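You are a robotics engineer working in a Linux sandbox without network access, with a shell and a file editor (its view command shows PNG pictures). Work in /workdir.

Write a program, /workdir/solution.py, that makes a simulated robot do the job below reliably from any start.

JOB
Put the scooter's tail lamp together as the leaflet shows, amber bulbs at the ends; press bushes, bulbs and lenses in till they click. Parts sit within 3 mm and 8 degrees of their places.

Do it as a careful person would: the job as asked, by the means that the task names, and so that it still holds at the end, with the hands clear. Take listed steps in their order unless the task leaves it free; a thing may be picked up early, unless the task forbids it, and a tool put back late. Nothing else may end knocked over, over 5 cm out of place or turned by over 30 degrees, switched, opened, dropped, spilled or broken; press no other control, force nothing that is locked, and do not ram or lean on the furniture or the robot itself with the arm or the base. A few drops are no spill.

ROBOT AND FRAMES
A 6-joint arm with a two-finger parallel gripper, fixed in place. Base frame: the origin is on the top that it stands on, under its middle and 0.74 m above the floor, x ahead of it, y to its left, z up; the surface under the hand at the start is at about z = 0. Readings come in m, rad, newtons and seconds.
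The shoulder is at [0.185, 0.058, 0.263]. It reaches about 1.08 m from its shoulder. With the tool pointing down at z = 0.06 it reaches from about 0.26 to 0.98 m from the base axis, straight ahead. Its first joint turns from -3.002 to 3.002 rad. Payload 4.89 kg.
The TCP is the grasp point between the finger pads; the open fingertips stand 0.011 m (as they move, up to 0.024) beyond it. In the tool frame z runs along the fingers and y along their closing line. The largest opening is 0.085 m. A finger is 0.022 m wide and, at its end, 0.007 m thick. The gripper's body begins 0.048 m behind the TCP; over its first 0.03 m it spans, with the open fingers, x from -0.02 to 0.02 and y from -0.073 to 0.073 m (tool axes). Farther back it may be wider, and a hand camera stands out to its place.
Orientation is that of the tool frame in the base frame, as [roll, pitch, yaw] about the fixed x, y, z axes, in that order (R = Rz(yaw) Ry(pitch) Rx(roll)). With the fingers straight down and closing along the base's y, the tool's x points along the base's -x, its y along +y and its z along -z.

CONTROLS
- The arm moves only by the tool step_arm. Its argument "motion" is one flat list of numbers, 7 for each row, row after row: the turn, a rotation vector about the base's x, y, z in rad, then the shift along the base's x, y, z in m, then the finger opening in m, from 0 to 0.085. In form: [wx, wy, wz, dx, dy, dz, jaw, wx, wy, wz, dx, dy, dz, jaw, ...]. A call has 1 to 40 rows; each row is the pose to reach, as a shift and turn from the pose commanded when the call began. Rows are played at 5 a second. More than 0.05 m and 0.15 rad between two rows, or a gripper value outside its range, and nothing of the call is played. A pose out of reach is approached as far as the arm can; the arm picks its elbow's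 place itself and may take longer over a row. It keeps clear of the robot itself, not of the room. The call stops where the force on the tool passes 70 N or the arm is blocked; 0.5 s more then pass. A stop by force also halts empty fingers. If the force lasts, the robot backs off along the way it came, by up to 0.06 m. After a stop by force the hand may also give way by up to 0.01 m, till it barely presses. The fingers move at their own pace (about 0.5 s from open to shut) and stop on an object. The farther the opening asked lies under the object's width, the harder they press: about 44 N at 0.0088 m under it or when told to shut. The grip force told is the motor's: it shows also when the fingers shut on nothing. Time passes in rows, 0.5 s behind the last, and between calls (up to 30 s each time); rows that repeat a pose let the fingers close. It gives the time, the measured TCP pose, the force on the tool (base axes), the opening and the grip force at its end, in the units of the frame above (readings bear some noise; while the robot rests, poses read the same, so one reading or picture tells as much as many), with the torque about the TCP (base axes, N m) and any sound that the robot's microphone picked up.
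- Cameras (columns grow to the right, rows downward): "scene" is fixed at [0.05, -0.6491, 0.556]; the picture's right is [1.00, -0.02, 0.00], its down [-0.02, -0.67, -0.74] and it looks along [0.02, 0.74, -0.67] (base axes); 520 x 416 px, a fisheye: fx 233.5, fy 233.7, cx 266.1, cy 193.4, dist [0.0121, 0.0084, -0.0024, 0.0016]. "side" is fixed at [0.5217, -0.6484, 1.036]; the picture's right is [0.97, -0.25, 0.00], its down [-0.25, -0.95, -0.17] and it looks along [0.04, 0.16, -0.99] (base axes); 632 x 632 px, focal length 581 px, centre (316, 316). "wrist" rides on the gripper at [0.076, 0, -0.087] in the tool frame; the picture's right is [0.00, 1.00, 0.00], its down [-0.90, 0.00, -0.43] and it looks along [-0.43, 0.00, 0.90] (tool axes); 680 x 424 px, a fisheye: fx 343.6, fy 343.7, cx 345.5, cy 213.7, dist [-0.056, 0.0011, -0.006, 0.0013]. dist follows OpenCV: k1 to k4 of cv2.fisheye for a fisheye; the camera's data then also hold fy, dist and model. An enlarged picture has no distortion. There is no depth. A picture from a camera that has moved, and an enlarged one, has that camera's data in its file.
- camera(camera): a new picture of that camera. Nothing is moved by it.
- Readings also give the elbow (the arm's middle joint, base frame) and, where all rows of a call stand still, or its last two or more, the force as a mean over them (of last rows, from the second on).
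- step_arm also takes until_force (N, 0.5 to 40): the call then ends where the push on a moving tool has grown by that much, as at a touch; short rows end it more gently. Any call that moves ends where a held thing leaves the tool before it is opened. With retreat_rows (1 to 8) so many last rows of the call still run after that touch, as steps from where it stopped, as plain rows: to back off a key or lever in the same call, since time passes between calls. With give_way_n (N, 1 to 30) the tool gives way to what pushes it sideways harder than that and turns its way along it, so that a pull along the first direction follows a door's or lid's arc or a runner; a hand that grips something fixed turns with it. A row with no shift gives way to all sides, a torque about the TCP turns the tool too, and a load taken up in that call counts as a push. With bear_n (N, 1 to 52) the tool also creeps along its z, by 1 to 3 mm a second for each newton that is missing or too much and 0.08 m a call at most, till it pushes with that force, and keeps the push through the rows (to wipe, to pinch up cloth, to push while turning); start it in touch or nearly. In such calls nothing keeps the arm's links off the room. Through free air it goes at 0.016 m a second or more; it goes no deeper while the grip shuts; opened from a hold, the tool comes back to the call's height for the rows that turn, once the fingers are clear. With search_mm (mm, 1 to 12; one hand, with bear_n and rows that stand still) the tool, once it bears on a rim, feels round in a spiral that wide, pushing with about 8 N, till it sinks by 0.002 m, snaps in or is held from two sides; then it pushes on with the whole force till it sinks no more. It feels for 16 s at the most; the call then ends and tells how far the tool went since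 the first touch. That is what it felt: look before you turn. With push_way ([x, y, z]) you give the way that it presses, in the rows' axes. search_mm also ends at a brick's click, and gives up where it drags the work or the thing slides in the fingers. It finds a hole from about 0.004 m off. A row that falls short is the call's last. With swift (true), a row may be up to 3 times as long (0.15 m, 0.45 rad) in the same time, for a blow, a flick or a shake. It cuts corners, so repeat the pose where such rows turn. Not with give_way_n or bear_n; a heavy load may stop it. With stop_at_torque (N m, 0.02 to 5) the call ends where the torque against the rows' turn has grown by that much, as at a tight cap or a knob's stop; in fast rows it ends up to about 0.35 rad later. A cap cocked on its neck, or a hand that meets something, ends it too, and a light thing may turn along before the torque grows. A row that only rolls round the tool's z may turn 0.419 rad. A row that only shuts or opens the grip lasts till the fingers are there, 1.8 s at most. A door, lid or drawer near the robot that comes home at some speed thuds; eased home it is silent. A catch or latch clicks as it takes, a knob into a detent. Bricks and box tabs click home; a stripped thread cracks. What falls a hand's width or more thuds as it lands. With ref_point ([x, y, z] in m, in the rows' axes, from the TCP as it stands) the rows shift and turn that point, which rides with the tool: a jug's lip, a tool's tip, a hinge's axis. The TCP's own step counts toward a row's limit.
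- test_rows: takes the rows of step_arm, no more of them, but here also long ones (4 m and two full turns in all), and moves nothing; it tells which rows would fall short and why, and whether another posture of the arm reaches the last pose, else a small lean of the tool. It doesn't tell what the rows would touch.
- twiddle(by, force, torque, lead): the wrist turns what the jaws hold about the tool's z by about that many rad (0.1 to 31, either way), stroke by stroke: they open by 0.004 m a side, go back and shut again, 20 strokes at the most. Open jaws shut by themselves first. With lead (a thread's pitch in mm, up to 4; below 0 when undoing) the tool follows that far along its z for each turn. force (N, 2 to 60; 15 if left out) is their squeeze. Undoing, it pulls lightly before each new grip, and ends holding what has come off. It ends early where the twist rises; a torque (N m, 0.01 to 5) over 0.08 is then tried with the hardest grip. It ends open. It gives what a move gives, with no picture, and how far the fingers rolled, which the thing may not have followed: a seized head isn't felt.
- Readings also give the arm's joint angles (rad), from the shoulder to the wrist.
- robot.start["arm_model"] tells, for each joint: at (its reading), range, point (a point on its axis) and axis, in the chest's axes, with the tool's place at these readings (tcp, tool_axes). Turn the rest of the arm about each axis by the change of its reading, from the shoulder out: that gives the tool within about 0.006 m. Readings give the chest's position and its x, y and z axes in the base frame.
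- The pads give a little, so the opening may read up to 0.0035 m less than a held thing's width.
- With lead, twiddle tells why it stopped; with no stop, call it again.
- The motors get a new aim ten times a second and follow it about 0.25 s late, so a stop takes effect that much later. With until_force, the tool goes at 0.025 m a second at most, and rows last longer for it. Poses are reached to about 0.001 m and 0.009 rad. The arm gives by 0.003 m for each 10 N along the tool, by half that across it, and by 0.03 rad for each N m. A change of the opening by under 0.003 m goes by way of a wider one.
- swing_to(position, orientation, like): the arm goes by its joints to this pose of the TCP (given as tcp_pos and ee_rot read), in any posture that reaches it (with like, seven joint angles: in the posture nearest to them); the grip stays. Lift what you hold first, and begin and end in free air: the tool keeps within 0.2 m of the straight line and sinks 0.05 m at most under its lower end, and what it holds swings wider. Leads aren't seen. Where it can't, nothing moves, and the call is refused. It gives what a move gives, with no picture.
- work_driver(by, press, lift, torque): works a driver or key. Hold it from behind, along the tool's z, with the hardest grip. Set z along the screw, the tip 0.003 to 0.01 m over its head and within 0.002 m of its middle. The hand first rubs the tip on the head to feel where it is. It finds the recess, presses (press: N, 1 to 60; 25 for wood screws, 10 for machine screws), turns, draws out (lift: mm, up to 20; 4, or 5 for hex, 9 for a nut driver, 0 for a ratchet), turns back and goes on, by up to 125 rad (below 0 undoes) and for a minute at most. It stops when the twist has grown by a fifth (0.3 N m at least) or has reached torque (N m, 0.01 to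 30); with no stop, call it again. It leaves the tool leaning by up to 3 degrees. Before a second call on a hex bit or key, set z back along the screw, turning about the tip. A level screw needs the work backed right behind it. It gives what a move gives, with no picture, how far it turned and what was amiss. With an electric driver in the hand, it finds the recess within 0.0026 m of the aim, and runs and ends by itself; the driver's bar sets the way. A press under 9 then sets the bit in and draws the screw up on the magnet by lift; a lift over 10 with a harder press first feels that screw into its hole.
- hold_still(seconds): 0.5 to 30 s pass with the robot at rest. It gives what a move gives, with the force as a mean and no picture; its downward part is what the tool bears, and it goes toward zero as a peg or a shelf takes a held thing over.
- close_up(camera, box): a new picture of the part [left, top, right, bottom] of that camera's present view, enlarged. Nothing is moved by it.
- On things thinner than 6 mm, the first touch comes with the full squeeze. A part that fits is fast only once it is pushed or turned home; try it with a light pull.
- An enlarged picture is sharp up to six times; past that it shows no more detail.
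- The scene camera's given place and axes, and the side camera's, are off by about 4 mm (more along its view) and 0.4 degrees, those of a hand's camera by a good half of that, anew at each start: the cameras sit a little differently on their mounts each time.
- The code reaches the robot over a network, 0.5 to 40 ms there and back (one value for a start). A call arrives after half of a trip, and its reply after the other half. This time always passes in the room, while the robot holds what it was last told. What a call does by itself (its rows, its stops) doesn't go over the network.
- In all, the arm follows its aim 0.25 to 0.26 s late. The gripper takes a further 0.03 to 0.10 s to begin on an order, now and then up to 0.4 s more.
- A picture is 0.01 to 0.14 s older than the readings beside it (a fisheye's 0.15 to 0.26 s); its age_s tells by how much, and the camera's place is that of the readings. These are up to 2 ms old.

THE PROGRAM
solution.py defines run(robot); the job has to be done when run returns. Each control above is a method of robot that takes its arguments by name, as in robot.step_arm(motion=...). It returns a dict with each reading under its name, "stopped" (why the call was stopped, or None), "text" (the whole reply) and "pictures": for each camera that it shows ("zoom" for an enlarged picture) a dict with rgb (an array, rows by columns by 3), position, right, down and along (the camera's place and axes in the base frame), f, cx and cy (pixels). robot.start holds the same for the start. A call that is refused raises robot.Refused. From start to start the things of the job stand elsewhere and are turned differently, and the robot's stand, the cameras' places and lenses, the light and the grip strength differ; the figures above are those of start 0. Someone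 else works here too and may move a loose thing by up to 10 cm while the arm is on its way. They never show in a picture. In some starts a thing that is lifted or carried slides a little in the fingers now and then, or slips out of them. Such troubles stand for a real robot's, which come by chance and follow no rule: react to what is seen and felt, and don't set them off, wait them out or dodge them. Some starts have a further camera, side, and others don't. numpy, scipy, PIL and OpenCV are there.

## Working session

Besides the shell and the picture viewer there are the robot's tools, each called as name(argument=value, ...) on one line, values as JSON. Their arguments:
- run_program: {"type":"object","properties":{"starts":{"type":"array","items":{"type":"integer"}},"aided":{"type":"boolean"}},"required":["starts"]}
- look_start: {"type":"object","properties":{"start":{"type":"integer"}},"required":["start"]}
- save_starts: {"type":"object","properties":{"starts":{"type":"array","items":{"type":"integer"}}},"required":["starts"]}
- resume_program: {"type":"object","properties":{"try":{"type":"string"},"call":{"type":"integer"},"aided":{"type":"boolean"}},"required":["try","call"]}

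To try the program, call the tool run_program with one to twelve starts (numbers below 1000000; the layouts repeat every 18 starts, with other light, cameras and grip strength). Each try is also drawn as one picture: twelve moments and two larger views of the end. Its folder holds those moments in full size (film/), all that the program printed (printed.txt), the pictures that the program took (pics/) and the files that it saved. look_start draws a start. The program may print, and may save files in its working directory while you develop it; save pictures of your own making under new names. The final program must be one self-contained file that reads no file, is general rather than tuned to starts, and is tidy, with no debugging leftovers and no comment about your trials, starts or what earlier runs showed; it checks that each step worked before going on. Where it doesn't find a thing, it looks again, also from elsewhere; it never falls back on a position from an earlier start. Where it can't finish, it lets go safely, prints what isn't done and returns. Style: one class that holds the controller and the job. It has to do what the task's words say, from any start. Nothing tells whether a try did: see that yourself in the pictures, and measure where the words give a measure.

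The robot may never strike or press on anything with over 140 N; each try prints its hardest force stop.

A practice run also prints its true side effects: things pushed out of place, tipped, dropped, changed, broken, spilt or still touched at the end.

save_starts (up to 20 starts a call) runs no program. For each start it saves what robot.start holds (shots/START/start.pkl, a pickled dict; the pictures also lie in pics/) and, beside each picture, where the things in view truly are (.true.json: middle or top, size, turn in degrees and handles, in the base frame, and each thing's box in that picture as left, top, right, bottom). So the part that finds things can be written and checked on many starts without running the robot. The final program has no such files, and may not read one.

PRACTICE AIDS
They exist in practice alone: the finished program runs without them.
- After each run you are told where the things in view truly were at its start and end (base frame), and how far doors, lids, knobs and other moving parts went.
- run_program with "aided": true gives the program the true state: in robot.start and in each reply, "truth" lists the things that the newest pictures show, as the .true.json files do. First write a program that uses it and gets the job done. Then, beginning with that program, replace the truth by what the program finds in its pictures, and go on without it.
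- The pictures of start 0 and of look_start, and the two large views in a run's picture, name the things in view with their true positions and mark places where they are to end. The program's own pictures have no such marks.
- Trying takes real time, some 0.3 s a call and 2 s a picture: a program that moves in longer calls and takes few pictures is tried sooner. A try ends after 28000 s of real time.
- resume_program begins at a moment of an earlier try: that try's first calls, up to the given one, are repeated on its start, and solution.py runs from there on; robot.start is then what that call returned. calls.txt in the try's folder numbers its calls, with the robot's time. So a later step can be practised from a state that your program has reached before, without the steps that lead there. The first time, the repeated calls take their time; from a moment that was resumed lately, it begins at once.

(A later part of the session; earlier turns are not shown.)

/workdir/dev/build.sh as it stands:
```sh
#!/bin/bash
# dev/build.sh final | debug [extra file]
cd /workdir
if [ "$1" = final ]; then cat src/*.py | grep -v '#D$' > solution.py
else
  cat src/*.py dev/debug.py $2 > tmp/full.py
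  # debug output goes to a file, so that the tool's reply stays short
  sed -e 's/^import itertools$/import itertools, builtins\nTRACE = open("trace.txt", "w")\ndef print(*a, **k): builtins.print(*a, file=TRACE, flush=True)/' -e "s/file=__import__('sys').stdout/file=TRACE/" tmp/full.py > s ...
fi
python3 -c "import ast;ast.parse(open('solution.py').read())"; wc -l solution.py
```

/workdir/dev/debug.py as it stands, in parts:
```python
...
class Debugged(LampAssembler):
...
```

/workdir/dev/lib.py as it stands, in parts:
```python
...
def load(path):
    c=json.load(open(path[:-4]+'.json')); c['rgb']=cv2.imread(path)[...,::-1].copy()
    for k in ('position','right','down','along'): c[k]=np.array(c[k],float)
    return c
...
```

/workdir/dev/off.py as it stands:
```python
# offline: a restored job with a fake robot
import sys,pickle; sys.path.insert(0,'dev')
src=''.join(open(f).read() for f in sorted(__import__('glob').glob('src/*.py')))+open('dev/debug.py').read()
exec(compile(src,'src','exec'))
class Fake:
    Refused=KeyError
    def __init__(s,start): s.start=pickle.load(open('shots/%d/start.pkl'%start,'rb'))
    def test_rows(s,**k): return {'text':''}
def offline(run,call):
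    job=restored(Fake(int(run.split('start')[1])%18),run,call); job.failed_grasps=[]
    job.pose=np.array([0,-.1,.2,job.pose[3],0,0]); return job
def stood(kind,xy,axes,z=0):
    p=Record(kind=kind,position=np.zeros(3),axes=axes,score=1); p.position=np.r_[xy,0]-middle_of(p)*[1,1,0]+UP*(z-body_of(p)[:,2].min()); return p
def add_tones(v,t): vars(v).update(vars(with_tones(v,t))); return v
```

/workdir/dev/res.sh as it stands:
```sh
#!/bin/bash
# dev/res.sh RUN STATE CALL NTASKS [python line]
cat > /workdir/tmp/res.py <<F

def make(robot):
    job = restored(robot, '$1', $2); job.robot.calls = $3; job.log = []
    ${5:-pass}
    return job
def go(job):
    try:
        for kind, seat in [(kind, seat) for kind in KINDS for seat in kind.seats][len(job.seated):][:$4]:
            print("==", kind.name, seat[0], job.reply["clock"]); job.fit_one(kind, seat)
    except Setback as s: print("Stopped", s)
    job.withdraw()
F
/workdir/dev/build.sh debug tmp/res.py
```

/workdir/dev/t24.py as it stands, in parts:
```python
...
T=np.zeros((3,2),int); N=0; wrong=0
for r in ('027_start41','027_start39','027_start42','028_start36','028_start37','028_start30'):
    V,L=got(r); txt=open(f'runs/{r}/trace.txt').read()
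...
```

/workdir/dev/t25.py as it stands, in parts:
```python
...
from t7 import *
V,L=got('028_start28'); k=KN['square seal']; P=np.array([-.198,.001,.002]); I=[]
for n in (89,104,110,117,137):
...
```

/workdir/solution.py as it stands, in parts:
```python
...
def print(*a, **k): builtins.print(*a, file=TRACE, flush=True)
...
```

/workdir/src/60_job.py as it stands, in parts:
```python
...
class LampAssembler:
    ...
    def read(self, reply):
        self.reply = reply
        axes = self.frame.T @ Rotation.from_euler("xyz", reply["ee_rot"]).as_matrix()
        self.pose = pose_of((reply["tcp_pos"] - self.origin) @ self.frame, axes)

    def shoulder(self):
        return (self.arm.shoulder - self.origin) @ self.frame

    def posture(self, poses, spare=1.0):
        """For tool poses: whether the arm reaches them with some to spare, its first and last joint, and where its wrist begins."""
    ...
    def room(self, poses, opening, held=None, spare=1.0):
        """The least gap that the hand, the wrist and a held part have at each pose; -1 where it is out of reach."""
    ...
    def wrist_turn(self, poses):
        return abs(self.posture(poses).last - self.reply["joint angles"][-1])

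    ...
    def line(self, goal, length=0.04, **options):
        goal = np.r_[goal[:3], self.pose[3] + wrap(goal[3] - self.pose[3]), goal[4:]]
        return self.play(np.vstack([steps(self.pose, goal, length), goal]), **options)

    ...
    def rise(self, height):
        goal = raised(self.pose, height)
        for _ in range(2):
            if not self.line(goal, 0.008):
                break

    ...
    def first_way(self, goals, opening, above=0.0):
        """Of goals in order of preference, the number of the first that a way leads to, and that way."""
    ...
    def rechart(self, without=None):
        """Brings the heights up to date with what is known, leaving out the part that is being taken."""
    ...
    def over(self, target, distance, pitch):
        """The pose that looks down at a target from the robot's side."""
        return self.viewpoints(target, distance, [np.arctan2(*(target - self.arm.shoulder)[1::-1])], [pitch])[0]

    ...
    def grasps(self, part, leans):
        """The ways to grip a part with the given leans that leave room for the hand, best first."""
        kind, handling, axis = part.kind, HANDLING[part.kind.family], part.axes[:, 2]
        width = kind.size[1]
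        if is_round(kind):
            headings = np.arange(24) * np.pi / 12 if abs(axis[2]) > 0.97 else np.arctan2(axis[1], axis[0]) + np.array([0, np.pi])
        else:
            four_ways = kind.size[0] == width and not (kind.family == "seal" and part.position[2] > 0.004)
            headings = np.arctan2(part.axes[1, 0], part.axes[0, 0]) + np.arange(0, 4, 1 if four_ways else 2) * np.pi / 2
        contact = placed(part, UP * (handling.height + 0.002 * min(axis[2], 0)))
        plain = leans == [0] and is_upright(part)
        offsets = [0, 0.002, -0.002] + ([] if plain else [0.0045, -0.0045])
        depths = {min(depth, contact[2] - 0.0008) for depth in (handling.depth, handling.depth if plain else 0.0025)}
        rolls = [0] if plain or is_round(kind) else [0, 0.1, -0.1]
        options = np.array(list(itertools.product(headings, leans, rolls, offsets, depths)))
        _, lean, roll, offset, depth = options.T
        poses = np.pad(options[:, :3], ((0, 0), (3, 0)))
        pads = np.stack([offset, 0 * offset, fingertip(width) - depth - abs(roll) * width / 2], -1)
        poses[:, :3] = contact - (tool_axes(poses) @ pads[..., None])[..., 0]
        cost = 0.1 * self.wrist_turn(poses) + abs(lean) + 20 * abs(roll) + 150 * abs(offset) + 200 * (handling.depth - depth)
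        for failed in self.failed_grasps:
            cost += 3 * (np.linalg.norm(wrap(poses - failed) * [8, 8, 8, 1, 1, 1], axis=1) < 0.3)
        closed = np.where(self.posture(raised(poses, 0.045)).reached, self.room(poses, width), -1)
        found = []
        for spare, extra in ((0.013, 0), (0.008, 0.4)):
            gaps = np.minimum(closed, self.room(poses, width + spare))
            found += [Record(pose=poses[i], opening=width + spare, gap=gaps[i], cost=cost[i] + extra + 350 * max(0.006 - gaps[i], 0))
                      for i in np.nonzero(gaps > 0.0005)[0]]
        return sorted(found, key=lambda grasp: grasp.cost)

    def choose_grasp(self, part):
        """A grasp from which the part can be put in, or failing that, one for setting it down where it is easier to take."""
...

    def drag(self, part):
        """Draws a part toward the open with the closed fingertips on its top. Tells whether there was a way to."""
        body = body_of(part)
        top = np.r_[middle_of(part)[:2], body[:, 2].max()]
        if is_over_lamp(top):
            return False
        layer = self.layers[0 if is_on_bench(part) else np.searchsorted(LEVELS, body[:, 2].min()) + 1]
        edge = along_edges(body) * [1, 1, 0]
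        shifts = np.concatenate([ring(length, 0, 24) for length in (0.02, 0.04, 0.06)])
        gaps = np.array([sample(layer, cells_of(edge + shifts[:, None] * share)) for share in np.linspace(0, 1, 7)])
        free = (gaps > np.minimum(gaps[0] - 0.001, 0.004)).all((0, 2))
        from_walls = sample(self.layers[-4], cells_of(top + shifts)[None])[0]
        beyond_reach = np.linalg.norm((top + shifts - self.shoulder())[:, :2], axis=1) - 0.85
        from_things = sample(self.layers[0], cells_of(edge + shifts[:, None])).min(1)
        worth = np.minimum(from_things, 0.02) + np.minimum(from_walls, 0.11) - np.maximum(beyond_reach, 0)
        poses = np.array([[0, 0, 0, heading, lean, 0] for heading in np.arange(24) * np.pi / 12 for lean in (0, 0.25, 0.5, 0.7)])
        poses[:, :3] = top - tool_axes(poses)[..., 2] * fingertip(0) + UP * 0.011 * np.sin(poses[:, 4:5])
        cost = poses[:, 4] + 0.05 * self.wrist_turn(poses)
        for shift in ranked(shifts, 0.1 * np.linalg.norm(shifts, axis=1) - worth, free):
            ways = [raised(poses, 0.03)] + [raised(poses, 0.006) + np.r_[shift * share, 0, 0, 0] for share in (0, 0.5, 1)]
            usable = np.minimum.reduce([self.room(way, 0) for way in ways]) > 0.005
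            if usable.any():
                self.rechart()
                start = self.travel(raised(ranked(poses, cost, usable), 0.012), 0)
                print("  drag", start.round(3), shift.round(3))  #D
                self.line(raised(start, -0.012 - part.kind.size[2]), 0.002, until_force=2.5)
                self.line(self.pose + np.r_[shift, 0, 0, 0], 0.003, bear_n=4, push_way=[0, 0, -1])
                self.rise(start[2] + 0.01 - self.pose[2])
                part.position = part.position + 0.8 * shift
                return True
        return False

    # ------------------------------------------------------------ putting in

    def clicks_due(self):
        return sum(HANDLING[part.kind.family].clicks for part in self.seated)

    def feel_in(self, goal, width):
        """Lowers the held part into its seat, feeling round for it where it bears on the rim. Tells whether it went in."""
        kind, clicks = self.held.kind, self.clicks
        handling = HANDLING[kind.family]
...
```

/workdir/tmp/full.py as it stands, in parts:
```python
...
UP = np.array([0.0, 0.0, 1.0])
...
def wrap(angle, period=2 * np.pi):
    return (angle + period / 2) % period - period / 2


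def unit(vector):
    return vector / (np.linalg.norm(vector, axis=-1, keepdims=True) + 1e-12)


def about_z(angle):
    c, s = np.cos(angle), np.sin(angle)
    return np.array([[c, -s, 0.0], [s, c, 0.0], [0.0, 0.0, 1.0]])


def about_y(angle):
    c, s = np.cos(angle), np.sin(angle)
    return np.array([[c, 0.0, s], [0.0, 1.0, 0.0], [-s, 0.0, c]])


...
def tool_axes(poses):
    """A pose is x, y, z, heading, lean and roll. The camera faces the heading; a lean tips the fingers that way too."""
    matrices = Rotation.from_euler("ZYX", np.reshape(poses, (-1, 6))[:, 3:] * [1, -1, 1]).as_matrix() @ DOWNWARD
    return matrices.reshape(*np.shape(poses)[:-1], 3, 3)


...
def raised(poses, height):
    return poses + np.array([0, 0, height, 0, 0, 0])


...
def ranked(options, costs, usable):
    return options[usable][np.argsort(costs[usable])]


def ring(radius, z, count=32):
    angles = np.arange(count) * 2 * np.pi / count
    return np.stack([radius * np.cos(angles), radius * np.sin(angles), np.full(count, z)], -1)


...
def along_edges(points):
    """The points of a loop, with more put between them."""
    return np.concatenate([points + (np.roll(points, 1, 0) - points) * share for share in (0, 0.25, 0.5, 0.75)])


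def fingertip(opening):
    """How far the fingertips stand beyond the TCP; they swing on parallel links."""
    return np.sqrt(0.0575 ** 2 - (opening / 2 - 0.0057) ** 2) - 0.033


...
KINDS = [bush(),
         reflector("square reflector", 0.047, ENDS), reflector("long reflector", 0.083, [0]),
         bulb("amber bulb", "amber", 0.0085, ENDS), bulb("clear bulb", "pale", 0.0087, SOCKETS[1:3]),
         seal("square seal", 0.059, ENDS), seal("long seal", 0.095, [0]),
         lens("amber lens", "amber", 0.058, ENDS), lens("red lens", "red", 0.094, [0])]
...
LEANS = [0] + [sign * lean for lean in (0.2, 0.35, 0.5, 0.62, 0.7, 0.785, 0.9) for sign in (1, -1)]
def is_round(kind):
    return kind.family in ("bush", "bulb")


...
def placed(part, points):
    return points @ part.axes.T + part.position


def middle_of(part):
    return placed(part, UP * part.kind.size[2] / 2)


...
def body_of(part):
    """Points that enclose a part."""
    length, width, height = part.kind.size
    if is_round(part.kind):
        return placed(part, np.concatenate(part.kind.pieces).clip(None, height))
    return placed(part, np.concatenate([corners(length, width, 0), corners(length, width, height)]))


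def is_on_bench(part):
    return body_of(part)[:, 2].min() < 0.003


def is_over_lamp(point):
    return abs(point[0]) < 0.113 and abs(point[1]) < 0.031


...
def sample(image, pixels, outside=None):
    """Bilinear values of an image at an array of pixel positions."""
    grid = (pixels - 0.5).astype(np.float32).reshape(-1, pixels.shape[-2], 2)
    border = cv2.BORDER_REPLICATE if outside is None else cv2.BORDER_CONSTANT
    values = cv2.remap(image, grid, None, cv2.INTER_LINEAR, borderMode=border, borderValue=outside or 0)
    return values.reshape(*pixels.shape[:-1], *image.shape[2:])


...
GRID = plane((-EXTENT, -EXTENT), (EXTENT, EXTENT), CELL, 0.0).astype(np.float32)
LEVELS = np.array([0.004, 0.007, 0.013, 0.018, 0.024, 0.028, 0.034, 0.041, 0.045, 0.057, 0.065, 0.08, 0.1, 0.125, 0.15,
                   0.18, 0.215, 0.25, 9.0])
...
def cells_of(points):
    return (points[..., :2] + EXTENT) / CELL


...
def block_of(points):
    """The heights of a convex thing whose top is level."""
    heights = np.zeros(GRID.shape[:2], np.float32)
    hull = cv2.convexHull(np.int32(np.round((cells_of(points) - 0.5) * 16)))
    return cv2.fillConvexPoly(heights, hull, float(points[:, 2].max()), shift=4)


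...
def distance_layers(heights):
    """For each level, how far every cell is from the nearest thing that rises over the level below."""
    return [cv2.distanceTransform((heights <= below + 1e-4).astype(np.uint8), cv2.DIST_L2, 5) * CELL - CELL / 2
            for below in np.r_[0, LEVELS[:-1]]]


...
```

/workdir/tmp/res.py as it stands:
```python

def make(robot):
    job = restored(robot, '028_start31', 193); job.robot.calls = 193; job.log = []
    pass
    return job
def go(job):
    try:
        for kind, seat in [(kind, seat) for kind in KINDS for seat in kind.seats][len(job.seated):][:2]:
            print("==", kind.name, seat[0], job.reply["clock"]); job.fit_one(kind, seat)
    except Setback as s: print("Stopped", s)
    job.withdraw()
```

```bash
cd /workdir; python3 - <<'E'
import re,glob
n=0
for f in sorted(glob.glob('runs/02[0-8]_*/trace.txt')+glob.glob('runs/032_*/trace.txt')):
    txt=open(f).read()
    if 'DROPPED' in txt or '==' not in txt: continue
    n+=1
    for blk in re.findall(r'== .*?(?===|\Z)',txt,re.S):
        if 'no longer' in blk or 'examined NONE' in blk:
            ex=re.findall(r'examined (?:NONE|\[.*?\] (\[.*?\] z \[.*?\]))',blk)
            print(f.split('/')[1],blk.split('\n')[0][3:20],[re.sub(r'\s+',' ',e) for e in ex[:4]])
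print(n)
E
cat > dev/cover.py <<'E'
from off import *
import glob,collections
class Found(Exception): pass
def travel(self,goals,opening=None):
    self.first_way(np.reshape(goals,(-1,6)),self.jaw if opening is None else opening); raise Found
Debugged.travel=travel
runs=['027_start41','027_start39','027_start42','027_start43','027_start47','027_start52','027_start33','027_start35','028_start36','028_start37','028_start38','028_start40','028_start44','028_start27','028_start28','028_start30','028_start31','028_start32']
half=int(sys.argv[1]); T=collections.Counter(); N=int(sys.argv[2])
for run in runs[half::2]:
    rng=np.random.default_rng(int(run.split('start')[1]))
    call=min(int(f.split('_')[-1].split('.')[0]) for f in glob.glob(f'runs/{run}/state_*'))
    job=offline(run,call); home=job.pose.copy(); loose=[p for p in job.loose if p.score>.8]
    for p in loose:
        others=[q for q in loose if q is not p and KINDS.index(q.kind)>=KINDS.index(p.kind)] if False else [q for q in loose if q is not p and [k.name for k in KINDS].index(q.kind.name)>=[k.name for k in KINDS].index(p.kind.name)]
        job.loose=others; job.rechart(); free=job.layers[0]; walls=job.layers[-4]
        for i in range(N):
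            for _ in range(50):
                a=rng.uniform(0,2*np.pi); xy=middle_of(p)[:2]+rng.uniform(.04,.1)*np.array([np.cos(a),np.sin(a)])
                axes=about_z(np.arctan2(p.axes[1,0],p.axes[0,0])); lying=is_round(p.kind) and rng.random()<.5
                if lying: axes=about_z(rng.uniform(0,7))@about_y({'bush':1.08,'bulb':1.39}[p.kind.family])
                q=stood(p.kind,xy,axes)
                if sample(free,cells_of(along_edges(body_of(q)))[None]).min()>.008: break
            else: continue
            fam=p.kind.family+('-lying' if lying else ''); r=np.linalg.norm(xy-job.shoulder()[:2])
            if .36<r<.85 and sample(walls,cells_of(middle_of(q))[None,None])[0,0]>.15 and xy[1]<.12: T[fam,'easy']+=1; continue
            job.loose=others+[q]; job.pose=home.copy()
            g=job.choose_grasp(q); res='grasp'
            if g is None:
                try: res='drag' if job.drag(q) else 'none'
                except Found: res='drag'
                except Setback: res='none'
            T[fam,res]+=1
            if res=='none': print(run,fam,(xy*1e3).round(),'r %.3f'%r,q.axes[:,2].round(1),flush=True)
print(sorted(T.items()))
E
(OMP_NUM_THREADS=1 python3 dev/cover.py 0 6 > tmp/c0.txt 2>&1 &  OMP_NUM_THREADS=1 python3 dev/cover.py 1 6 > tmp/c1.txt 2>&1; wait); cat tmp/c0.txt tmp/c1.txt | cut -c1-420
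```

```text
020_start10 blue bush 0.062 1 ['', '', '', '']
020_start12 red lens 0 554.3 ['[303. 135.9 13.6] z [-0. 0. 1.]', '[294.9 112.5 13.6] z [ 0. -0. 1.]', '[285.2 86.9 13.8] z [-0. 0. 1.]', '[284.8 87.2 13.6] z [ 0. -0. 1.]']
021_start12 red lens 0 601.5 ['[303. 136.5 13.6] z [0. 0. 1.]', '', '[293.5 90.3 13.7] z [-0. 0. 1.]', '[270.5 51.9 13.7] z [ 0.01 -0. 1. ]']
021_start2 square reflector  ['', '[-281.9 -164.4 12. ] z [0. 0. 1.]']
021_start4 square reflector  ['', '[-138.1 -140.5 12.2] z [-0. -0.01 1. ]', '', '[-222.5 -182.4 12.2] z [-0. -0.01 1. ]']
021_start4 amber bulb 0.081  ['', '[ -7.3 -136.1 16.5] z [-0. -0. 1.]']
021_start8 blue bush 0.062 1 ['[269.2 122.8 9. ] z [-0. 0.01 1. ]', '', '[ 98.6 119.4 9. ] z [0. 0. 1.]']
021_start8 square reflector  ['', '[-198.4 -43. 12.1] z [-0. -0.01 1. ]']
022_start13 clear bulb 0.02 4 ['', '[ 46.6 -50.2 16.5] z [-0. -0. 1.]']
022_start14 square reflector  ['', '[-104.5 -154.8 12.3] z [-0. -0.01 1. ]']
022_start15 red lens 0 610.6 ['', '[218.6 30.1 14.7] z [ 0.02 -0. 1. ]']
022_start5 amber lens 0.081  ['', '', '', '']
025_start3 blue bush 0.062 1 ['[187.8 59.2 9. ] z [0. 0. 1.]', '', '[102.6 51.5 15.3] z [ 0.99 0.14 -0.01]', '[102.6 51.4 15.5] z [ 0.99 0.14 -0.01]']
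026_start3 blue bush 0.062 1 ['', '[102.7 51.2 15.4] z [ 0.99 0.14 -0.01]', '[103.3 64.2 14.6] z [ 0.99 0.13 -0.01]', '[-251.2 81.4 9. ] z [ 1. -0. -0.]']
027_start41 blue bush -0.062  ['', '', '[121.7 125.2 9. ] z [-0. 0. 1.]', '[-240.5 162.6 9. ] z [-0. 0. 1.]']
028_start28 square seal -0.08 ['[-152. 120.2 10.7] z [0.01 0. 1. ]', '', '[-320.6 47.6 10.7] z [0.01 0. 1. ]']
028_start28 square seal 0.081 ['', '', '']
032_start56 blue bush 0.062 1 ['[291. 136.5 9. ] z [-0. 0. 1.]', '', '[296.2 207.3 8.5] z [0.1 0.88 0.46]', '[295.9 207.4 8.5] z [0.1 0.88 0.47]']
032_start62 blue bush -0.062  ['', '[118.1 92.7 9. ] z [0. 0. 1.]']
032_start63 red lens 0 901.4 ['', '[192.2 36.4 14.2] z [ 0.01 -0. 1. ]', '[-179.3 -119.1 13.6] z [ 0. -0. 1.]']
46
028_start38 bush-lying [309. 209.] r 1.070 [0.9 0.2 0.5]
028_start38 bush-lying [311. 198.] r 1.068 [-0.6  0.6  0.5]
028_start44 bush-lying [303. 206.] r 1.039 [-0.8  0.4  0.5]
028_start31 bush-lying [ 324. -285.] r 0.906 [-0.9  0.2  0.5]
[(('bulb', 'easy'), 115), (('bulb', 'grasp'), 16), (('bulb-lying', 'drag'), 2), (('bulb-lying', 'easy'), 78), (('bulb-lying', 'grasp'), 11), (('bush', 'easy'), 15), (('bush', 'grasp'), 37), (('bush-lying', 'drag'), 15), (('bush-lying', 'easy'), 15), (('bush-lying', 'grasp'), 22), (('bush-lying', 'none'), 4), (('lens', 'drag'), 39), (('lens', 'easy'), 29), (('lens', 'grasp'), 68), (('reflector', 'easy'), 118), (('refl
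027_start52 bush-lying [308. 253.] r 0.974 [-0.3  0.8  0.5]
027_start35 bush [327. -91.] r 1.067 [0. 0. 1.]
028_start27 bush-lying [ 306. -176.] r 1.070 [ 0.8 -0.4  0.5]
[(('bulb', 'easy'), 111), (('bulb', 'grasp'), 22), (('bulb-lying', 'drag'), 5), (('bulb-lying', 'easy'), 74), (('bulb-lying', 'grasp'), 10), (('bush', 'easy'), 22), (('bush', 'grasp'), 26), (('bush', 'none'), 1), (('bush-lying', 'drag'), 6), (('bush-lying', 'easy'), 20), (('bush-lying', 'grasp'), 31), (('bush-lying', 'none'), 2), (('lens', 'drag'), 22), (('lens', 'easy'), 37), (('lens', 'grasp'), 71), (('reflector', 
```

```bash
cd /workdir; python3 - <<'E'
p='src/60_job.py'; s=open(p).read()
old=s[s.index('        if is_round(kind):\n            headings = np.arange(24)'):s.index('        contact = placed(part, UP * (handling.height')]
new='''        lying = is_round(kind) and abs(axis[2]) < 0.97
        bearing = np.arctan2(*part.axes[1::-1, 2 if lying else 0])
        if lying:
            headings = bearing + np.add.outer([0, np.pi], [0, 0.3, -0.3, 0.6, -0.6]).ravel()
        elif is_round(kind):
            headings = np.arange(24) * np.pi / 12
        else:
            four_ways = kind.size[0] == width and not (kind.family == "seal" and part.position[2] > 0.004)
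            headings = bearing + np.arange(0, 4, 1 if four_ways else 2) * np.pi / 2
'''
s=s.replace(old,new)
old='''        _, lean, roll, offset, depth = options.T
'''
s=s.replace(old,'''        heading, lean, roll, offset, depth = options.T
''')
old='''        for failed in self.failed_grasps:
'''
s=s.replace(old,'''        cost += 8 * lying * abs(wrap(heading - bearing, np.pi))
'''+old)
old='''for heading in np.arange(24) * np.pi / 12 for lean in (0, 0.25, 0.5, 0.7)])'''
assert old in s
s=s.replace(old,'''for heading in np.arange(48) * np.pi / 24 for lean in (0, 0.25, 0.5, 0.7, 0.8, 0.9)])''')
open(p,'w').write(s)
E
sed -i 's/    for p in loose:/    for p in [p for p in loose if p.kind.family in sys.argv[3:] or len(sys.argv)<4]:/' dev/cover.py
(OMP_NUM_THREADS=1 python3 dev/cover.py 0 20 bush > tmp/c0.txt 2>&1 &  OMP_NUM_THREADS=1 python3 dev/cover.py 1 20 bush > tmp/c1.txt 2>&1; wait); cat tmp/c0.txt tmp/c1.txt | cut -c1-420; dev/res.sh 032_start56 102 102 1
```

```text
028_start38 bush [310. 224.] r 1.076 [0. 0. 1.]
028_start38 bush [301. 232.] r 1.072 [0. 0. 1.]
028_start38 bush [290. 212.] r 1.053 [0. 0. 1.]
028_start38 bush [314. 209.] r 1.075 [0. 0. 1.]
028_start31 bush [ 323. -291.] r 0.905 [0. 0. 1.]
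[(('bush', 'drag'), 1), (('bush', 'easy'), 57), (('bush', 'grasp'), 111), (('bush', 'none'), 5), (('bush-lying', 'drag'), 17), (('bush-lying', 'easy'), 58), (('bush-lying', 'grasp'), 111)]
027_start43 bush [299. 254.] r 0.995 [0. 0. 1.]
027_start43 bush [322. 252.] r 1.014 [0. 0. 1.]
027_start43 bush [292. 238.] r 0.981 [0. 0. 1.]
027_start43 bush-lying [312. 263.] r 1.010 [0.8 0.5 0.5]
027_start52 bush-lying [286. 263.] r 0.958 [-0.5  0.7  0.5]
027_start52 bush-lying [295. 262.] r 0.966 [-0.9 -0.1  0.5]
027_start52 bush-lying [287. 259.] r 0.958 [-0.7 -0.5  0.5]
027_start52 bush-lying [314. 242.] r 0.975 [0.1 0.9 0.5]
027_start52 bush-lying [311. 259.] r 0.980 [-0.8 -0.4  0.5]
028_start27 bush [ 325. -242.] r 1.087 [0. 0. 1.]
028_start27 bush-lying [ 327. -238.] r 1.089 [-0.7 -0.6  0.5]
028_start27 bush [ 317. -230.] r 1.079 [0. 0. 1.]
028_start27 bush-lying [ 293. -273.] r 1.055 [0.9 0.2 0.5]
[(('bush', 'drag'), 2), (('bush', 'easy'), 69), (('bush', 'grasp'), 112), (('bush', 'none'), 5), (('bush-lying', 'drag'), 18), (('bush-lying', 'easy'), 69), (('bush-lying', 'grasp'), 77), (('bush-lying', 'none'), 8)]
1583 solution.py
```

resume_program(try="032_start56", call=102)

```text
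start 56: the program ran to its end; ended at 730 s after 293 calls; force stops 0; side effects: none; picture: runs/033_start56/film.png
truly, at the start (base frame, m): square reflector middle [0.47, -0.273, 0.012], turned 45.0 degrees; square grey seal middle [0.544, -0.074, 0.011], turned -63.0 degrees; long reflector middle [0.389, -0.46, 0.012], turned -133.0 degrees; long grey seal middle [0.751, -0.229, 0.011], turned -46.0 degrees; square reflector middle [0.369, -0.25, 0.012], turned 135.0 degrees; square grey seal middle [0.626, -0.149, 0.011], turned -16.0 degrees; amber lens middle [0.511, -0.476, 0.014], turned 59.0 degrees; amber flasher bulb middle [0.661, -0.418, 0.023], turned -48.0 degrees; red lens middle [0.897, -0.502, 0.014], turned -45.0 degrees; clear stop bulb middle [0.735, -0.555, 0.017], turned 151.0 degrees; clear stop bulb middle [0.558, -0.371, 0.017], turned 75.0 degrees; amber lens middle [0.737, -0.638, 0.014], turned 128.0 degrees; amber flasher bulb middle [0.694, -0.455, 0.023], turned -48.0 degrees; blue mounting bush middle [0.806, -0.519, 0.009], turned -119.0 degrees; blue mounting bush middle [0.987, -0.443, 0.009], turned -66.0 degrees; red pole washer middle [0.355, -0.11, 0.019], turned -45.0 degrees
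truly, at the end (base frame, m): square reflector middle [0.47, -0.273, 0.012], turned 45.0 degrees; square grey seal middle [0.544, -0.074, 0.011], turned -63.0 degrees; long reflector middle [0.389, -0.46, 0.012], turned -133.0 degrees; long grey seal middle [0.751, -0.229, 0.011], turned -46.0 degrees; square reflector middle [0.369, -0.25, 0.012], turned 135.0 degrees; square grey seal middle [0.626, -0.149, 0.011], turned -16.0 degrees; amber lens middle [0.511, -0.476, 0.014], turned 59.0 degrees; amber flasher bulb middle [0.661, -0.418, 0.023], turned -48.0 degrees; red lens middle [0.897, -0.502, 0.014], turned -45.0 degrees; clear stop bulb middle [0.735, -0.555, 0.017], turned 151.0 degrees; clear stop bulb middle [0.558, -0.371, 0.017], turned 75.0 degrees; amber lens middle [0.737, -0.638, 0.014], turned 128.0 degrees; amber flasher bulb middle [0.694, -0.455, 0.023], turned -48.0 degrees; blue mounting bush middle [0.674, -0.256, 0.024], turned -120.0 degrees; blue mounting bush middle [1.043, -0.395, 0.008], turned -59.0 degrees; bush holder middle [0.907, -0.393, 0.007], turned -45.0 degrees
```

```bash
cd /workdir; cut -c1-200 runs/033_start56/trace.txt | head -50
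```

```text
== blue bush 0.062 168.1
   (call 102)
   examined [0, 1] [291.  136.9   9. ] z [-0.  0.  1.] [0.97 0.87]  
  grasp [0.281 0.134 0.032 0.262 0.5   0.   ] 0.03 0.0055 1.32
   pregrasp [2] [291.  136.9   9. ] z [-0.  0.  1.] [0.] moved [0. 0. 0.] 
blue bush: it is no longer where it was; trying again
   examined NONE [3, 4]
   examined [6, 7] [295.9 207.1   8.5] z [0.1  0.88 0.47] [0.89 0.9 ]  
  drag [0.284 0.192 0.056 0.916 0.9   0.   ] [-0.052 -0.03   0.   ]
   examined [8, 9] [295.  207.6   8.6] z [-0.    0.88  0.47] [0.8  0.89]  
  drag [0.283 0.193 0.056 0.916 0.9   0.   ] [-0.052 -0.03   0.   ]
   examined [10, 11] [295.1 207.6   8.6] z [0.   0.88 0.47] [0.8  0.89]  
  drag [0.284 0.193 0.056 0.916 0.9   0.   ] [-0.052 -0.03   0.   ]
   examined [12, 13] [295.4 207.8   8.6] z [-0.    0.88  0.47] [0.79 0.89]  
  drag [0.284 0.193 0.056 0.916 0.9   0.   ] [-0.052 -0.03   0.   ]
   examined [14, 15] [295.3 208.2   8.6] z [-0.01  0.88  0.47] [0.8  0.89]  
  drag [0.284 0.193 0.056 0.916 0.9   0.   ] [-0.052 -0.03   0.   ]
   examined [16, 17] [295.2 207.8   8.6] z [-0.01  0.88  0.47] [0.78 0.89]  
  drag [0.284 0.193 0.056 0.916 0.9   0.   ] [-0.052 -0.03   0.   ]
   examined NONE [18, 19]
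   examined [21, 22] [295.4 208.6   8.6] z [-0.03  0.88  0.48] [0.87 0.84]  
  drag [0.284 0.194 0.056 0.916 0.9   0.   ] [-0.052 -0.03   0.   ]
   examined [23, 24] [295.9 208.7   8.6] z [-0.02  0.88  0.47] [0.8  0.89]  
  drag [0.284 0.194 0.056 0.916 0.9   0.   ] [-0.052 -0.03   0.   ]
   examined [25, 26] [296.1 208.9   8.6] z [-0.03  0.88  0.47] [0.79 0.89]  
  drag [0.285 0.194 0.056 0.916 0.9   0.   ] [-0.052 -0.03   0.   ]
   examined [27, 28] [296.9 209.7   8.6] z [-0.03  0.88  0.47] [0.79 0.89]  
  drag [0.285 0.195 0.056 0.916 0.9   0.   ] [-0.052 -0.03   0.   ]
   examined [29, 30] [296.7 209.5   8.6] z [-0.03  0.88  0.47] [0.8  0.89]  
  drag [0.285 0.194 0.056 0.916 0.9   0.   ] [-0.052 -0.03   0.   ]
   examined [31, 32] [296.6 209.7   8.6] z [-0.03  0.88  0.47] [0.8  0.87]  
  drag [0.285 0.195 0.056 0.916 0.9   0.   ] [-0.052 -0.03   0.   ]
   examined [33, 34] [296.9 209.7   8.6] z [-0.03  0.88  0.47] [0.79 0.89]  
  drag [0.285 0.195 0.056 0.916 0.9   0.   ] [-0.052 -0.03   0.   ]
   examined [35, 36] [296.8 209.6   8.6] z [-0.02  0.88  0.47] [0.79 0.88]  
  drag [0.285 0.195 0.056 0.916 0.9   0.   ] [-0.052 -0.03   0.   ]
   examined [37, 38] [296.7 209.7   8.6] z [-0.02  0.88  0.47] [0.79 0.87]  
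  drag [0.285 0.195 0.056 0.916 0.9   0.   ] [-0.052 -0.03   0.   ]
Stopped the blue bush could not be put in
CPU 17 s, 199 moves, 39 pictures ['250320', '163060']
```

```bash
cd /workdir; python3 - <<'E'
p='src/60_job.py'; s=open(p).read()
a=s.index("        poses = np.array([[0, 0, 0, heading, lean, 0] for heading in np.arange(48)"); b=s.index("    # ------------------------------------------------------------ putting in")
new='''        over = np.array([[0, 0, 0, heading, lean, 0] for heading in np.arange(48) * np.pi / 24 for lean in (0, 0.25, 0.5, 0.7, 0.8, 0.9)])
        axes = tool_axes(over)
        over[:, :3] = top - axes[..., 2] * fingertip(0) + axes[..., 0] * 0.011 * (over[:, 4:5] > 0) * np.sign(axes[:, 2:, 0])
        cost = over[:, 4] + 0.05 * self.wrist_turn(over)
        for shift in ranked(shifts, 0.1 * np.linalg.norm(shifts, axis=1) - worth, free):
            behind, lowest = (0.009 * unit(shift), -0.008) if is_round(part.kind) else (np.zeros(3), 0.006)
            poses = over - np.r_[behind, 0, 0, 0]
            ways = [raised(poses, 0.03)] + [raised(poses, lowest) + np.r_[shift * share, 0, 0, 0] for share in (0, 0.5, 1)]
            usable = np.minimum.reduce([self.room(way, 0) for way in ways]) > 0.004
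            if usable.any():
                self.rechart()
                start = self.travel(raised(ranked(poses, cost, usable), 0.012), 0)
                print("  drag", start.round(3), shift.round(3))  #D
                self.line(raised(start, -0.012 - part.kind.size[2]), 0.002, until_force=2.5)
                print("  down", (1e3 * (self.pose - start)[:3]).round(1), self.reply["wrist_force"])  #D
                self.line(self.pose + np.r_[shift, 0, 0, 0], 0.003, bear_n=4, push_way=[0, 0, -1])
                print("  drawn", (1e3 * (self.pose - start)[:3]).round(1), self.reply["wrist_force"])  #D
                self.rise(start[2] + 0.01 - self.pose[2])
                part.position = part.position + 0.8 * shift
                return True
        return False

'''
open(p,'w').write(s[:a]+new+s[b:])
E
cat > dev/t27.py <<'E'
from off import *
job=offline('032_start56',102)
L=pickle.load(open('runs/032_start56/log.pkl','rb')); H=L['heights'].astype(np.float32)
K=KINDS[0]
job.loose=[p for p in job.loose if p.kind is not K]
z=unit(np.array([.1,.88,.47])); y=unit(np.cross(z,UP)); part=stood(K,[.296,.207],np.stack([np.cross(y,z),y,z],-1))
def travel(self,goals,opening=None): print(goals[0]); raise KeyError
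Debugged.travel=travel; Debugged.rechart=lambda *a,**k:None
for cut in (1,.226):
    H[(GRID[...,0]>cut)&(H<1)&(GRID[...,1]>.17)]=0
    job.layers=distance_layers(np.maximum.reduce([H]+[block_of(body_of(p)) for p in job.loose+job.seated]))
    try: print(cut,job.drag(part))
    except KeyError: pass
    g=job.grasps(part,LEANS); print('grasps',len(g),g[:1])
print(tool_axes(np.array([0,0,0,0,.9,0])))
E
OMP_NUM_THREADS=1 python3 dev/t27.py
```

```text
1 False
grasps 0 []
0.226 False
grasps 0 []
[[-0.62160997  0.          0.78332691]
 [ 0.          1.          0.        ]
 [-0.78332691  0.         -0.62160997]]
```

```bash
cd /workdir; cat >> dev/t27.py <<'E'
H=L['heights'].astype(np.float32)
top=np.r_[middle_of(part)[:2],body_of(part)[:,2].max()]
for cut in (1,.222):
    H[(GRID[...,0]>cut)&(H<1)&(GRID[...,1]>.17)]=0
    job.layers=distance_layers(np.maximum.reduce([H]+[block_of(body_of(p)) for p in job.loose+job.seated]))
    P=np.array([[0,0,0,h,l,r] for h in np.arange(48)*np.pi/24 for l in np.arange(-1.2,1.21,.1) for r in np.arange(-1.2,1.21,.1)])
    A=tool_axes(P)
    for name,tip,op in (('rake',top+[.007,.005,-.002],0),('grasp',middle_of(part)+[0,0,.002],.027)):
        P[:,:3]=tip-A[...,2]*(fingertip(op)-(.003 if op else 0))
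        ok=job.posture(P).reached&job.posture(raised(P,.03)).reached
        Q=P[ok]; r=np.minimum(job.room(Q,op),job.room(raised(Q,.03),op)); o=np.argsort(-r)[:4]
        print(cut,name,ok.sum(),[(Q[i,3:].round(2).tolist(),round(float(r[i])*1e3,1)) for i in o])
E
OMP_NUM_THREADS=1 python3 dev/t27.py | tail -4
```

```text
1 rake 1446 [([2.09, 0.2, -0.8], 8.9), ([3.01, -0.6, -0.6], 8.6), ([6.15, 0.6, 0.6], 8.6), ([6.15, 0.6, 0.5], 7.8)]
1 grasp 1830 [([2.88, -0.6, -0.4], -4.7), ([3.01, -0.6, -0.4], -4.7), ([0.0, 0.6, 0.4], -4.7), ([6.15, 0.6, 0.4], -4.7)]
0.222 rake 1446 [([2.09, 0.2, -0.8], 8.9), ([3.01, -0.6, -0.6], 8.6), ([6.15, 0.6, 0.6], 8.6), ([3.01, -0.6, -0.5], 8.0)]
0.222 grasp 1830 [([2.88, -0.6, -0.4], -4.7), ([3.01, -0.6, -0.4], -4.7), ([0.0, 0.6, 0.4], -4.7), ([6.15, 0.6, 0.4], -4.7)]
```

```bash
cd /workdir; python3 - <<'E'
p='src/60_job.py'; s=open(p).read()
a=s.index("        over = np.array([[0, 0, 0, heading, lean, 0] for heading in np.arange(48)"); b=s.index("        for shift in ranked(shifts, 0.1")
new='''        over = np.array(list(itertools.product([0], [0], [0], np.arange(24) * np.pi / 12, (0, 0.25, 0.5, 0.6, 0.75), (0, 0.3, -0.3, 0.6, -0.6))))
        axes = tool_axes(over)
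        lowest_corners = np.column_stack([-np.sign(axes[:, 2, :2].round(3)) * [0.011, 0.0075], np.full(len(over), fingertip(0))])
        over[:, :3] = top - (axes @ lowest_corners[..., None])[..., 0]
        cost = over[:, 4] + 1.5 * abs(over[:, 5]) + 0.05 * self.wrist_turn(over)
'''
open(p,'w').write(s[:a]+new+s[b:])
E
OMP_NUM_THREADS=1 python3 dev/t27.py | head -4;  dev/res.sh 032_start56 102 102 1
```

```text
1 False
grasps 0 []
0.226 False
grasps 0 []
1589 solution.py
```

resume_program(try="032_start56", call=102)

```text
start 56: the program ran to its end; ended at 286 s after 121 calls; force stops 0; side effects: none; picture: runs/034_start56/film.png
truly, at the start (base frame, m): square reflector middle [0.47, -0.273, 0.012], turned 45.0 degrees; square grey seal middle [0.544, -0.074, 0.011], turned -63.0 degrees; long reflector middle [0.389, -0.46, 0.012], turned -133.0 degrees; long grey seal middle [0.751, -0.229, 0.011], turned -46.0 degrees; square reflector middle [0.369, -0.25, 0.012], turned 135.0 degrees; square grey seal middle [0.626, -0.149, 0.011], turned -16.0 degrees; amber lens middle [0.511, -0.476, 0.014], turned 59.0 degrees; amber flasher bulb middle [0.661, -0.418, 0.023], turned -48.0 degrees; red lens middle [0.897, -0.502, 0.014], turned -45.0 degrees; clear stop bulb middle [0.735, -0.555, 0.017], turned 151.0 degrees; clear stop bulb middle [0.558, -0.371, 0.017], turned 75.0 degrees; amber lens middle [0.737, -0.638, 0.014], turned 128.0 degrees; amber flasher bulb middle [0.694, -0.455, 0.023], turned -48.0 degrees; blue mounting bush middle [0.806, -0.519, 0.009], turned -119.0 degrees; blue mounting bush middle [0.987, -0.443, 0.009], turned -66.0 degrees; red pole washer middle [0.355, -0.11, 0.019], turned -45.0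 degrees
truly, at the end (base frame, m): square reflector middle [0.47, -0.273, 0.012], turned 45.0 degrees; square grey seal middle [0.544, -0.074, 0.011], turned -63.0 degrees; long reflector middle [0.389, -0.46, 0.012], turned -133.0 degrees; long grey seal middle [0.751, -0.229, 0.011], turned -46.0 degrees; square reflector middle [0.369, -0.25, 0.012], turned 135.0 degrees; square grey seal middle [0.626, -0.149, 0.011], turned -16.0 degrees; amber lens middle [0.511, -0.476, 0.014], turned 59.0 degrees; amber flasher bulb middle [0.661, -0.418, 0.023], turned -48.0 degrees; red lens middle [0.897, -0.502, 0.014], turned -45.0 degrees; clear stop bulb middle [0.735, -0.555, 0.017], turned 151.0 degrees; clear stop bulb middle [0.558, -0.371, 0.017], turned 75.0 degrees; amber lens middle [0.737, -0.638, 0.014], turned 128.0 degrees; amber flasher bulb middle [0.694, -0.455, 0.023], turned -48.0 degrees; blue mounting bush middle [1.041, -0.396, 0.008], turned -60.0 degrees; bush holder middle [0.907, -0.393, 0.007], turned -45.0 degrees; tail lamp leaflet middle [0.885, -0.139, 0.133], turned -47.0 degrees
```

```bash
cd /workdir; cut -c1-200 runs/034_start56/trace.txt | sed -n '7,46p'
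```

```text
   examined NONE [3, 4]
   examined [6, 7] [296.  207.2   8.5] z [0.1  0.88 0.46] [0.89 0.9 ]  
blue bush: there is no way to grip or move it; trying again
   examined [8, 9] [295.6 207.2   8.5] z [0.1  0.88 0.47] [0.89 0.9 ]  
blue bush: there is no way to grip or move it; trying again
   examined [10, 11] [295.8 207.3   8.5] z [0.1  0.88 0.46] [0.89 0.9 ]  
blue bush: there is no way to grip or move it; trying again
   examined [12, 13] [295.9 207.4   8.5] z [0.1  0.88 0.47] [0.89 0.89]  
blue bush: there is no way to grip or move it; trying again
   examined [14, 15] [295.3 206.7   8.5] z [0.1  0.88 0.46] [0.82 0.91]  
blue bush: there is no way to grip or move it; trying again
   examined [16, 17] [295.9 207.2   8.5] z [0.1  0.88 0.46] [0.89 0.9 ]  
blue bush: there is no way to grip or move it; trying again
   examined [18, 19] [295.6 207.3   8.5] z [0.1  0.88 0.47] [0.89 0.89]  
blue bush: there is no way to grip or move it; trying again
   examined [20, 21] [295.5 207.3   8.5] z [0.1  0.88 0.47] [0.89 0.9 ]  
blue bush: there is no way to grip or move it; trying again
   examined [22, 23] [295.9 207.3   8.5] z [0.1  0.88 0.47] [0.89 0.9 ]  
blue bush: there is no way to grip or move it; trying again
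   examined [24, 25] [295.9 207.4   8.5] z [0.1  0.88 0.47] [0.9  0.91]  
blue bush: there is no way to grip or move it; trying again
   examined [26, 27] [295.8 207.2   8.5] z [0.1  0.88 0.47] [0.89 0.9 ]  
blue bush: there is no way to grip or move it; trying again
   examined [28, 29] [296.1 207.3   8.5] z [0.1  0.88 0.46] [0.89 0.91]  
blue bush: there is no way to grip or move it; trying again
   examined [30, 31] [296.  207.2   8.5] z [0.1  0.88 0.47] [0.89 0.9 ]  
blue bush: there is no way to grip or move it; trying again
   examined [32, 33] [296.  207.3   8.5] z [0.1  0.88 0.47] [0.89 0.91]  
blue bush: there is no way to grip or move it; trying again
   examined [34, 35] [295.6 207.    8.5] z [0.1  0.88 0.47] [0.89 0.89]  
blue bush: there is no way to grip or move it; trying again
Stopped the blue bush could not be put in
CPU 23 s, 48 moves, 36 pictures ['248392', '189704']
```

```bash
cd /workdir; python3 - <<'E'
s=open('dev/t27.py').read()
s=s[:s.index('for cut in (1,.226)')]+'''
top=np.r_[middle_of(part)[:2],body_of(part)[:,2].max()]
for cut in (1,.222):
  H[(GRID[...,0]>cut)&(H<1)&(GRID[...,1]>.17)]=0
  job.layers=distance_layers(np.maximum.reduce([H]+[block_of(body_of(p)) for p in job.loose+job.seated]))
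  for name,leans,rolls in (('coarse',(0, 0.25, 0.5, 0.6, 0.75), (0, 0.3, -0.3, 0.6, -0.6)),('fine',np.arange(0,1,.1),np.arange(-.9,.91,.15))):
    over = np.array(list(itertools.product([0], [0], [0], np.arange(24) * np.pi / 12, leans, rolls)))
    axes = tool_axes(over)
    c = np.column_stack([-np.sign(axes[:, 2, :2].round(3)) * [0.011, 0.0075], np.full(len(over), fingertip(0))])
    over[:, :3] = top - (axes @ c[..., None])[..., 0]
    for a in (3.67,4.19,4.71):
        shift=.02*np.array([np.cos(a),np.sin(a),0]); poses=over-np.r_[.009*unit(shift),0,0,0]
        R=np.array([job.room(w,0) for w in [raised(poses, 0.03)] + [raised(poses, -.008) + np.r_[shift * share, 0, 0, 0] for share in (0, 0.5, 1)]])
        i=R.min(0).argmax(); print(cut,name,a,poses[i,3:].round(2),(R[:,i]*1e3).round(1))
'''
open('dev/t27.py','w').write(s)
E
OMP_NUM_THREADS=1 python3 dev/t27.py
```

```text
1 coarse 3.67 [6.02 0.75 0.6 ] [  8.7 -20.  -19.1 -17.9]
1 coarse 4.19 [6.02 0.75 0.6 ] [  6.7 -20.4 -19.  -16.7]
1 coarse 4.71 [6.02 0.6  0.6 ] [14.4 -3.   7.  12.3]
1 fine 3.67 [6.02 0.7  0.6 ] [ 13.4 -10.1  -9.1  -7.9]
1 fine 4.19 [6.02 0.7  0.6 ] [ 10.9 -10.5  -9.1  -6.7]
1 fine 4.71 [6.02 0.6  0.6 ] [14.4 -3.   7.  12.3]
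0.222 coarse 3.67 [6.02 0.75 0.6 ] [  8.7 -20.  -19.1 -17.9]
0.222 coarse 4.19 [6.02 0.75 0.6 ] [  6.7 -20.4 -19.  -16.7]
0.222 coarse 4.71 [6.02 0.6  0.6 ] [14.4 -3.   7.  12.3]
0.222 fine 3.67 [6.02 0.7  0.6 ] [ 13.4 -10.1  -9.1  -7.9]
0.222 fine 4.19 [6.02 0.7  0.6 ] [ 10.9 -10.5  -9.1  -6.7]
0.222 fine 4.71 [6.02 0.6  0.6 ] [14.4 -3.   7.  12.3]
```

```bash
cd /workdir; python3 - <<'E'
p='src/60_job.py'; s=open(p).read()
a=s.index("    def drag(self, part):"); b=s.index("    # ------------------------------------------------------------ putting in")
new='''    def shifts_to_the_open(self, part):
        """Level shifts that take a part past its neighbours, those that leave it easiest to grip first."""
        body, middle = body_of(part), middle_of(part)
        layer = self.layers[0 if is_on_bench(part) else np.searchsorted(LEVELS, body[:, 2].min()) + 1]
        edge = along_edges(body)
        shifts = np.concatenate([ring(length, 0, 24) for length in (0.02, 0.04, 0.06)])
        gaps = np.array([sample(layer, cells_of(edge + shifts[:, None] * share)) for share in np.linspace(0, 1, 7)])
        from_things = sample(self.layers[0], cells_of(edge + shifts[:, None])).min(1)
        from_walls = sample(self.layers[-4], cells_of(middle + shifts)[None])[0]
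        beyond_reach = np.linalg.norm((middle + shifts - self.shoulder())[:, :2], axis=1) - 0.85
        worth = np.minimum(from_things, 0.02) + np.minimum(from_walls, 0.11) - np.maximum(beyond_reach, 0)
        return ranked(shifts, 0.1 * np.linalg.norm(shifts, axis=1) - worth, (gaps > np.minimum(gaps[0] - 0.001, 0.004)).all((0, 2)))

    def drag(self, part):
        """Draws a part toward the open with the closed fingertips, behind a round one and on top of any other.
        Tells whether there was a way to."""
        top, rakes = np.r_[middle_of(part)[:2], body_of(part)[:, 2].max()], is_round(part.kind)
        if is_over_lamp(top):
            return False
        slants = itertools.product(np.arange(48) * np.pi / 24, (0, 0.25, 0.4, 0.5, 0.6, 0.7, 0.8), (0, 0.25, -0.25, 0.5, -0.5, 0.7, -0.7))
        over = np.pad(list(slants), ((0, 0), (3, 0)))
        axes = tool_axes(over)
        lowest_corners = np.column_stack([-np.sign(axes[:, 2, :2].round(3)) * [0.011, 0.0075], np.full(len(over), fingertip(0))])
        over[:, :3] = top - (axes @ lowest_corners[..., None])[..., 0]
        over = ranked(over, over[:, 4] + 1.5 * abs(over[:, 5]) + 0.05 * self.wrist_turn(over), self.room(raised(over, 0.006), 0) > 0.003)[:300]
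        for shift in self.shifts_to_the_open(part):
            poses = over - rakes * np.r_[0.008 * unit(shift), 0, 0, 0]
            low = raised(poses, -0.004 if rakes else 0.006)
            usable = np.minimum.reduce([self.room(raised(poses, 0.03), 0)]
                                       + [self.room(low + np.r_[shift * share, 0, 0, 0], 0) for share in (0, 0.5, 1)]) > 0.003
            if usable.any():
                self.rechart()
                start = self.travel(raised(poses[usable], 0.012), 0)
                print("  drag", start.round(3), shift.round(3))  #D
                self.line(raised(start, -0.017 if rakes else -0.04), 0.002, until_force=2.5)
                print("  down", (1e3 * (self.pose - start)[:3]).round(1), self.reply["wrist_force"])  #D
                bearing = {} if rakes else {"bear_n": 4, "push_way": [0, 0, -1]}
                self.line(self.pose + np.r_[shift, 0, 0, 0], 0.003, **bearing)
                print("  drawn", (1e3 * (self.pose - start)[:3]).round(1), self.reply["wrist_force"])  #D
                self.rise(start[2] + 0.01 - self.pose[2])
                part.position = part.position + 0.8 * shift
                return True
        return False

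'''
open(p,'w').write(s[:a]+new+s[b:])
s=open('dev/t27.py').read()
s=s[:s.index('top=np.r_')]+'''
job.layers=distance_layers(np.maximum.reduce([H]+[block_of(body_of(p)) for p in job.loose+job.seated]))
t=time.time()
try: print(job.drag(part))
except KeyError: pass
print(time.time()-t)
'''
open('dev/t27.py','w').write(s)
E
OMP_NUM_THREADS=1 python3 dev/t27.py; (OMP_NUM_THREADS=1 python3 dev/cover.py 0 10 bush lens > tmp/c0.txt 2>&1 &  OMP_NUM_THREADS=1 python3 dev/cover.py 1 10 bush lens > tmp/c1.txt 2>&1; wait); cat tmp/c0.txt tmp/c1.txt | cut -c1-420
```

```text
[0.29154961 0.20626214 0.05782656 6.02138592 0.6        0.7       ]
0.09147763252258301
[(('bush', 'easy'), 39), (('bush', 'grasp'), 57), (('bush-lying', 'drag'), 3), (('bush-lying', 'easy'), 22), (('bush-lying', 'grasp'), 59), (('lens', 'drag'), 76), (('lens', 'easy'), 53), (('lens', 'grasp'), 104)]
028_start27 bush-lying [ 310. -288.] r 1.072 [-0.8 -0.3  0.5]
028_start27 bush-lying [ 324. -229.] r 1.086 [-0.5  0.7  0.5]
028_start27 bush-lying [ 323. -212.] r 1.085 [0.9 0.  0.5]
[(('bush', 'drag'), 1), (('bush', 'easy'), 33), (('bush', 'grasp'), 56), (('bush-lying', 'drag'), 12), (('bush-lying', 'easy'), 37), (('bush-lying', 'grasp'), 38), (('bush-lying', 'none'), 3), (('lens', 'drag'), 36), (('lens', 'easy'), 68), (('lens', 'grasp'), 109)]
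```

```bash
cd /workdir; cat > tmp/e.py <<'E'
import sys; sys.path.insert(0,'dev')
from off import *
import scipy; print(scipy.__version__)
job=offline('032_start56',102)
print(job.room(np.zeros((0,6)),0), job.wrist_turn(np.zeros((0,6))))
E
python3 tmp/e.py; dev/res.sh 032_start56 102 102 1
```

```text
1.16.1
[] []
1595 solution.py
```

resume_program(try="032_start56", call=102)

```text
start 56: the program ran to its end; ended at 320 s after 106 calls; force stops 0; side effects: none; picture: runs/035_start56/film.png
truly, at the start (base frame, m): square reflector middle [0.47, -0.273, 0.012], turned 45.0 degrees; square grey seal middle [0.544, -0.074, 0.011], turned -63.0 degrees; long reflector middle [0.389, -0.46, 0.012], turned -133.0 degrees; long grey seal middle [0.751, -0.229, 0.011], turned -46.0 degrees; square reflector middle [0.369, -0.25, 0.012], turned 135.0 degrees; square grey seal middle [0.626, -0.149, 0.011], turned -16.0 degrees; amber lens middle [0.511, -0.476, 0.014], turned 59.0 degrees; amber flasher bulb middle [0.661, -0.418, 0.023], turned -48.0 degrees; red lens middle [0.897, -0.502, 0.014], turned -45.0 degrees; clear stop bulb middle [0.735, -0.555, 0.017], turned 151.0 degrees; clear stop bulb middle [0.558, -0.371, 0.017], turned 75.0 degrees; amber lens middle [0.737, -0.638, 0.014], turned 128.0 degrees; amber flasher bulb middle [0.694, -0.455, 0.023], turned -48.0 degrees; blue mounting bush middle [0.806, -0.519, 0.009], turned -119.0 degrees; blue mounting bush middle [0.987, -0.443, 0.009], turned -66.0 degrees; red pole washer middle [0.355, -0.11, 0.019], turned -45.0 degrees
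truly, at the end (base frame, m): square reflector middle [0.47, -0.273, 0.012], turned 45.0 degrees; square grey seal middle [0.544, -0.074, 0.011], turned -63.0 degrees; long reflector middle [0.389, -0.46, 0.012], turned -133.0 degrees; long grey seal middle [0.751, -0.229, 0.011], turned -46.0 degrees; square reflector middle [0.369, -0.25, 0.012], turned 135.0 degrees; square grey seal middle [0.626, -0.149, 0.011], turned -16.0 degrees; amber lens middle [0.511, -0.476, 0.014], turned 59.0 degrees; amber flasher bulb middle [0.661, -0.418, 0.023], turned -48.0 degrees; red lens middle [0.897, -0.502, 0.014], turned -45.0 degrees; clear stop bulb middle [0.735, -0.555, 0.017], turned 151.0 degrees; clear stop bulb middle [0.558, -0.371, 0.017], turned 75.0 degrees; amber lens middle [0.737, -0.638, 0.014], turned 128.0 degrees; amber flasher bulb middle [0.694, -0.455, 0.023], turned -48.0 degrees; blue mounting bush middle [0.674, -0.256, 0.024], turned -120.0 degrees; blue mounting bush middle [0.762, -0.344, 0.024], turned -30.0 degrees; seal rest middle [0.751, -0.229, 0.005], turned -46.0 degrees
```

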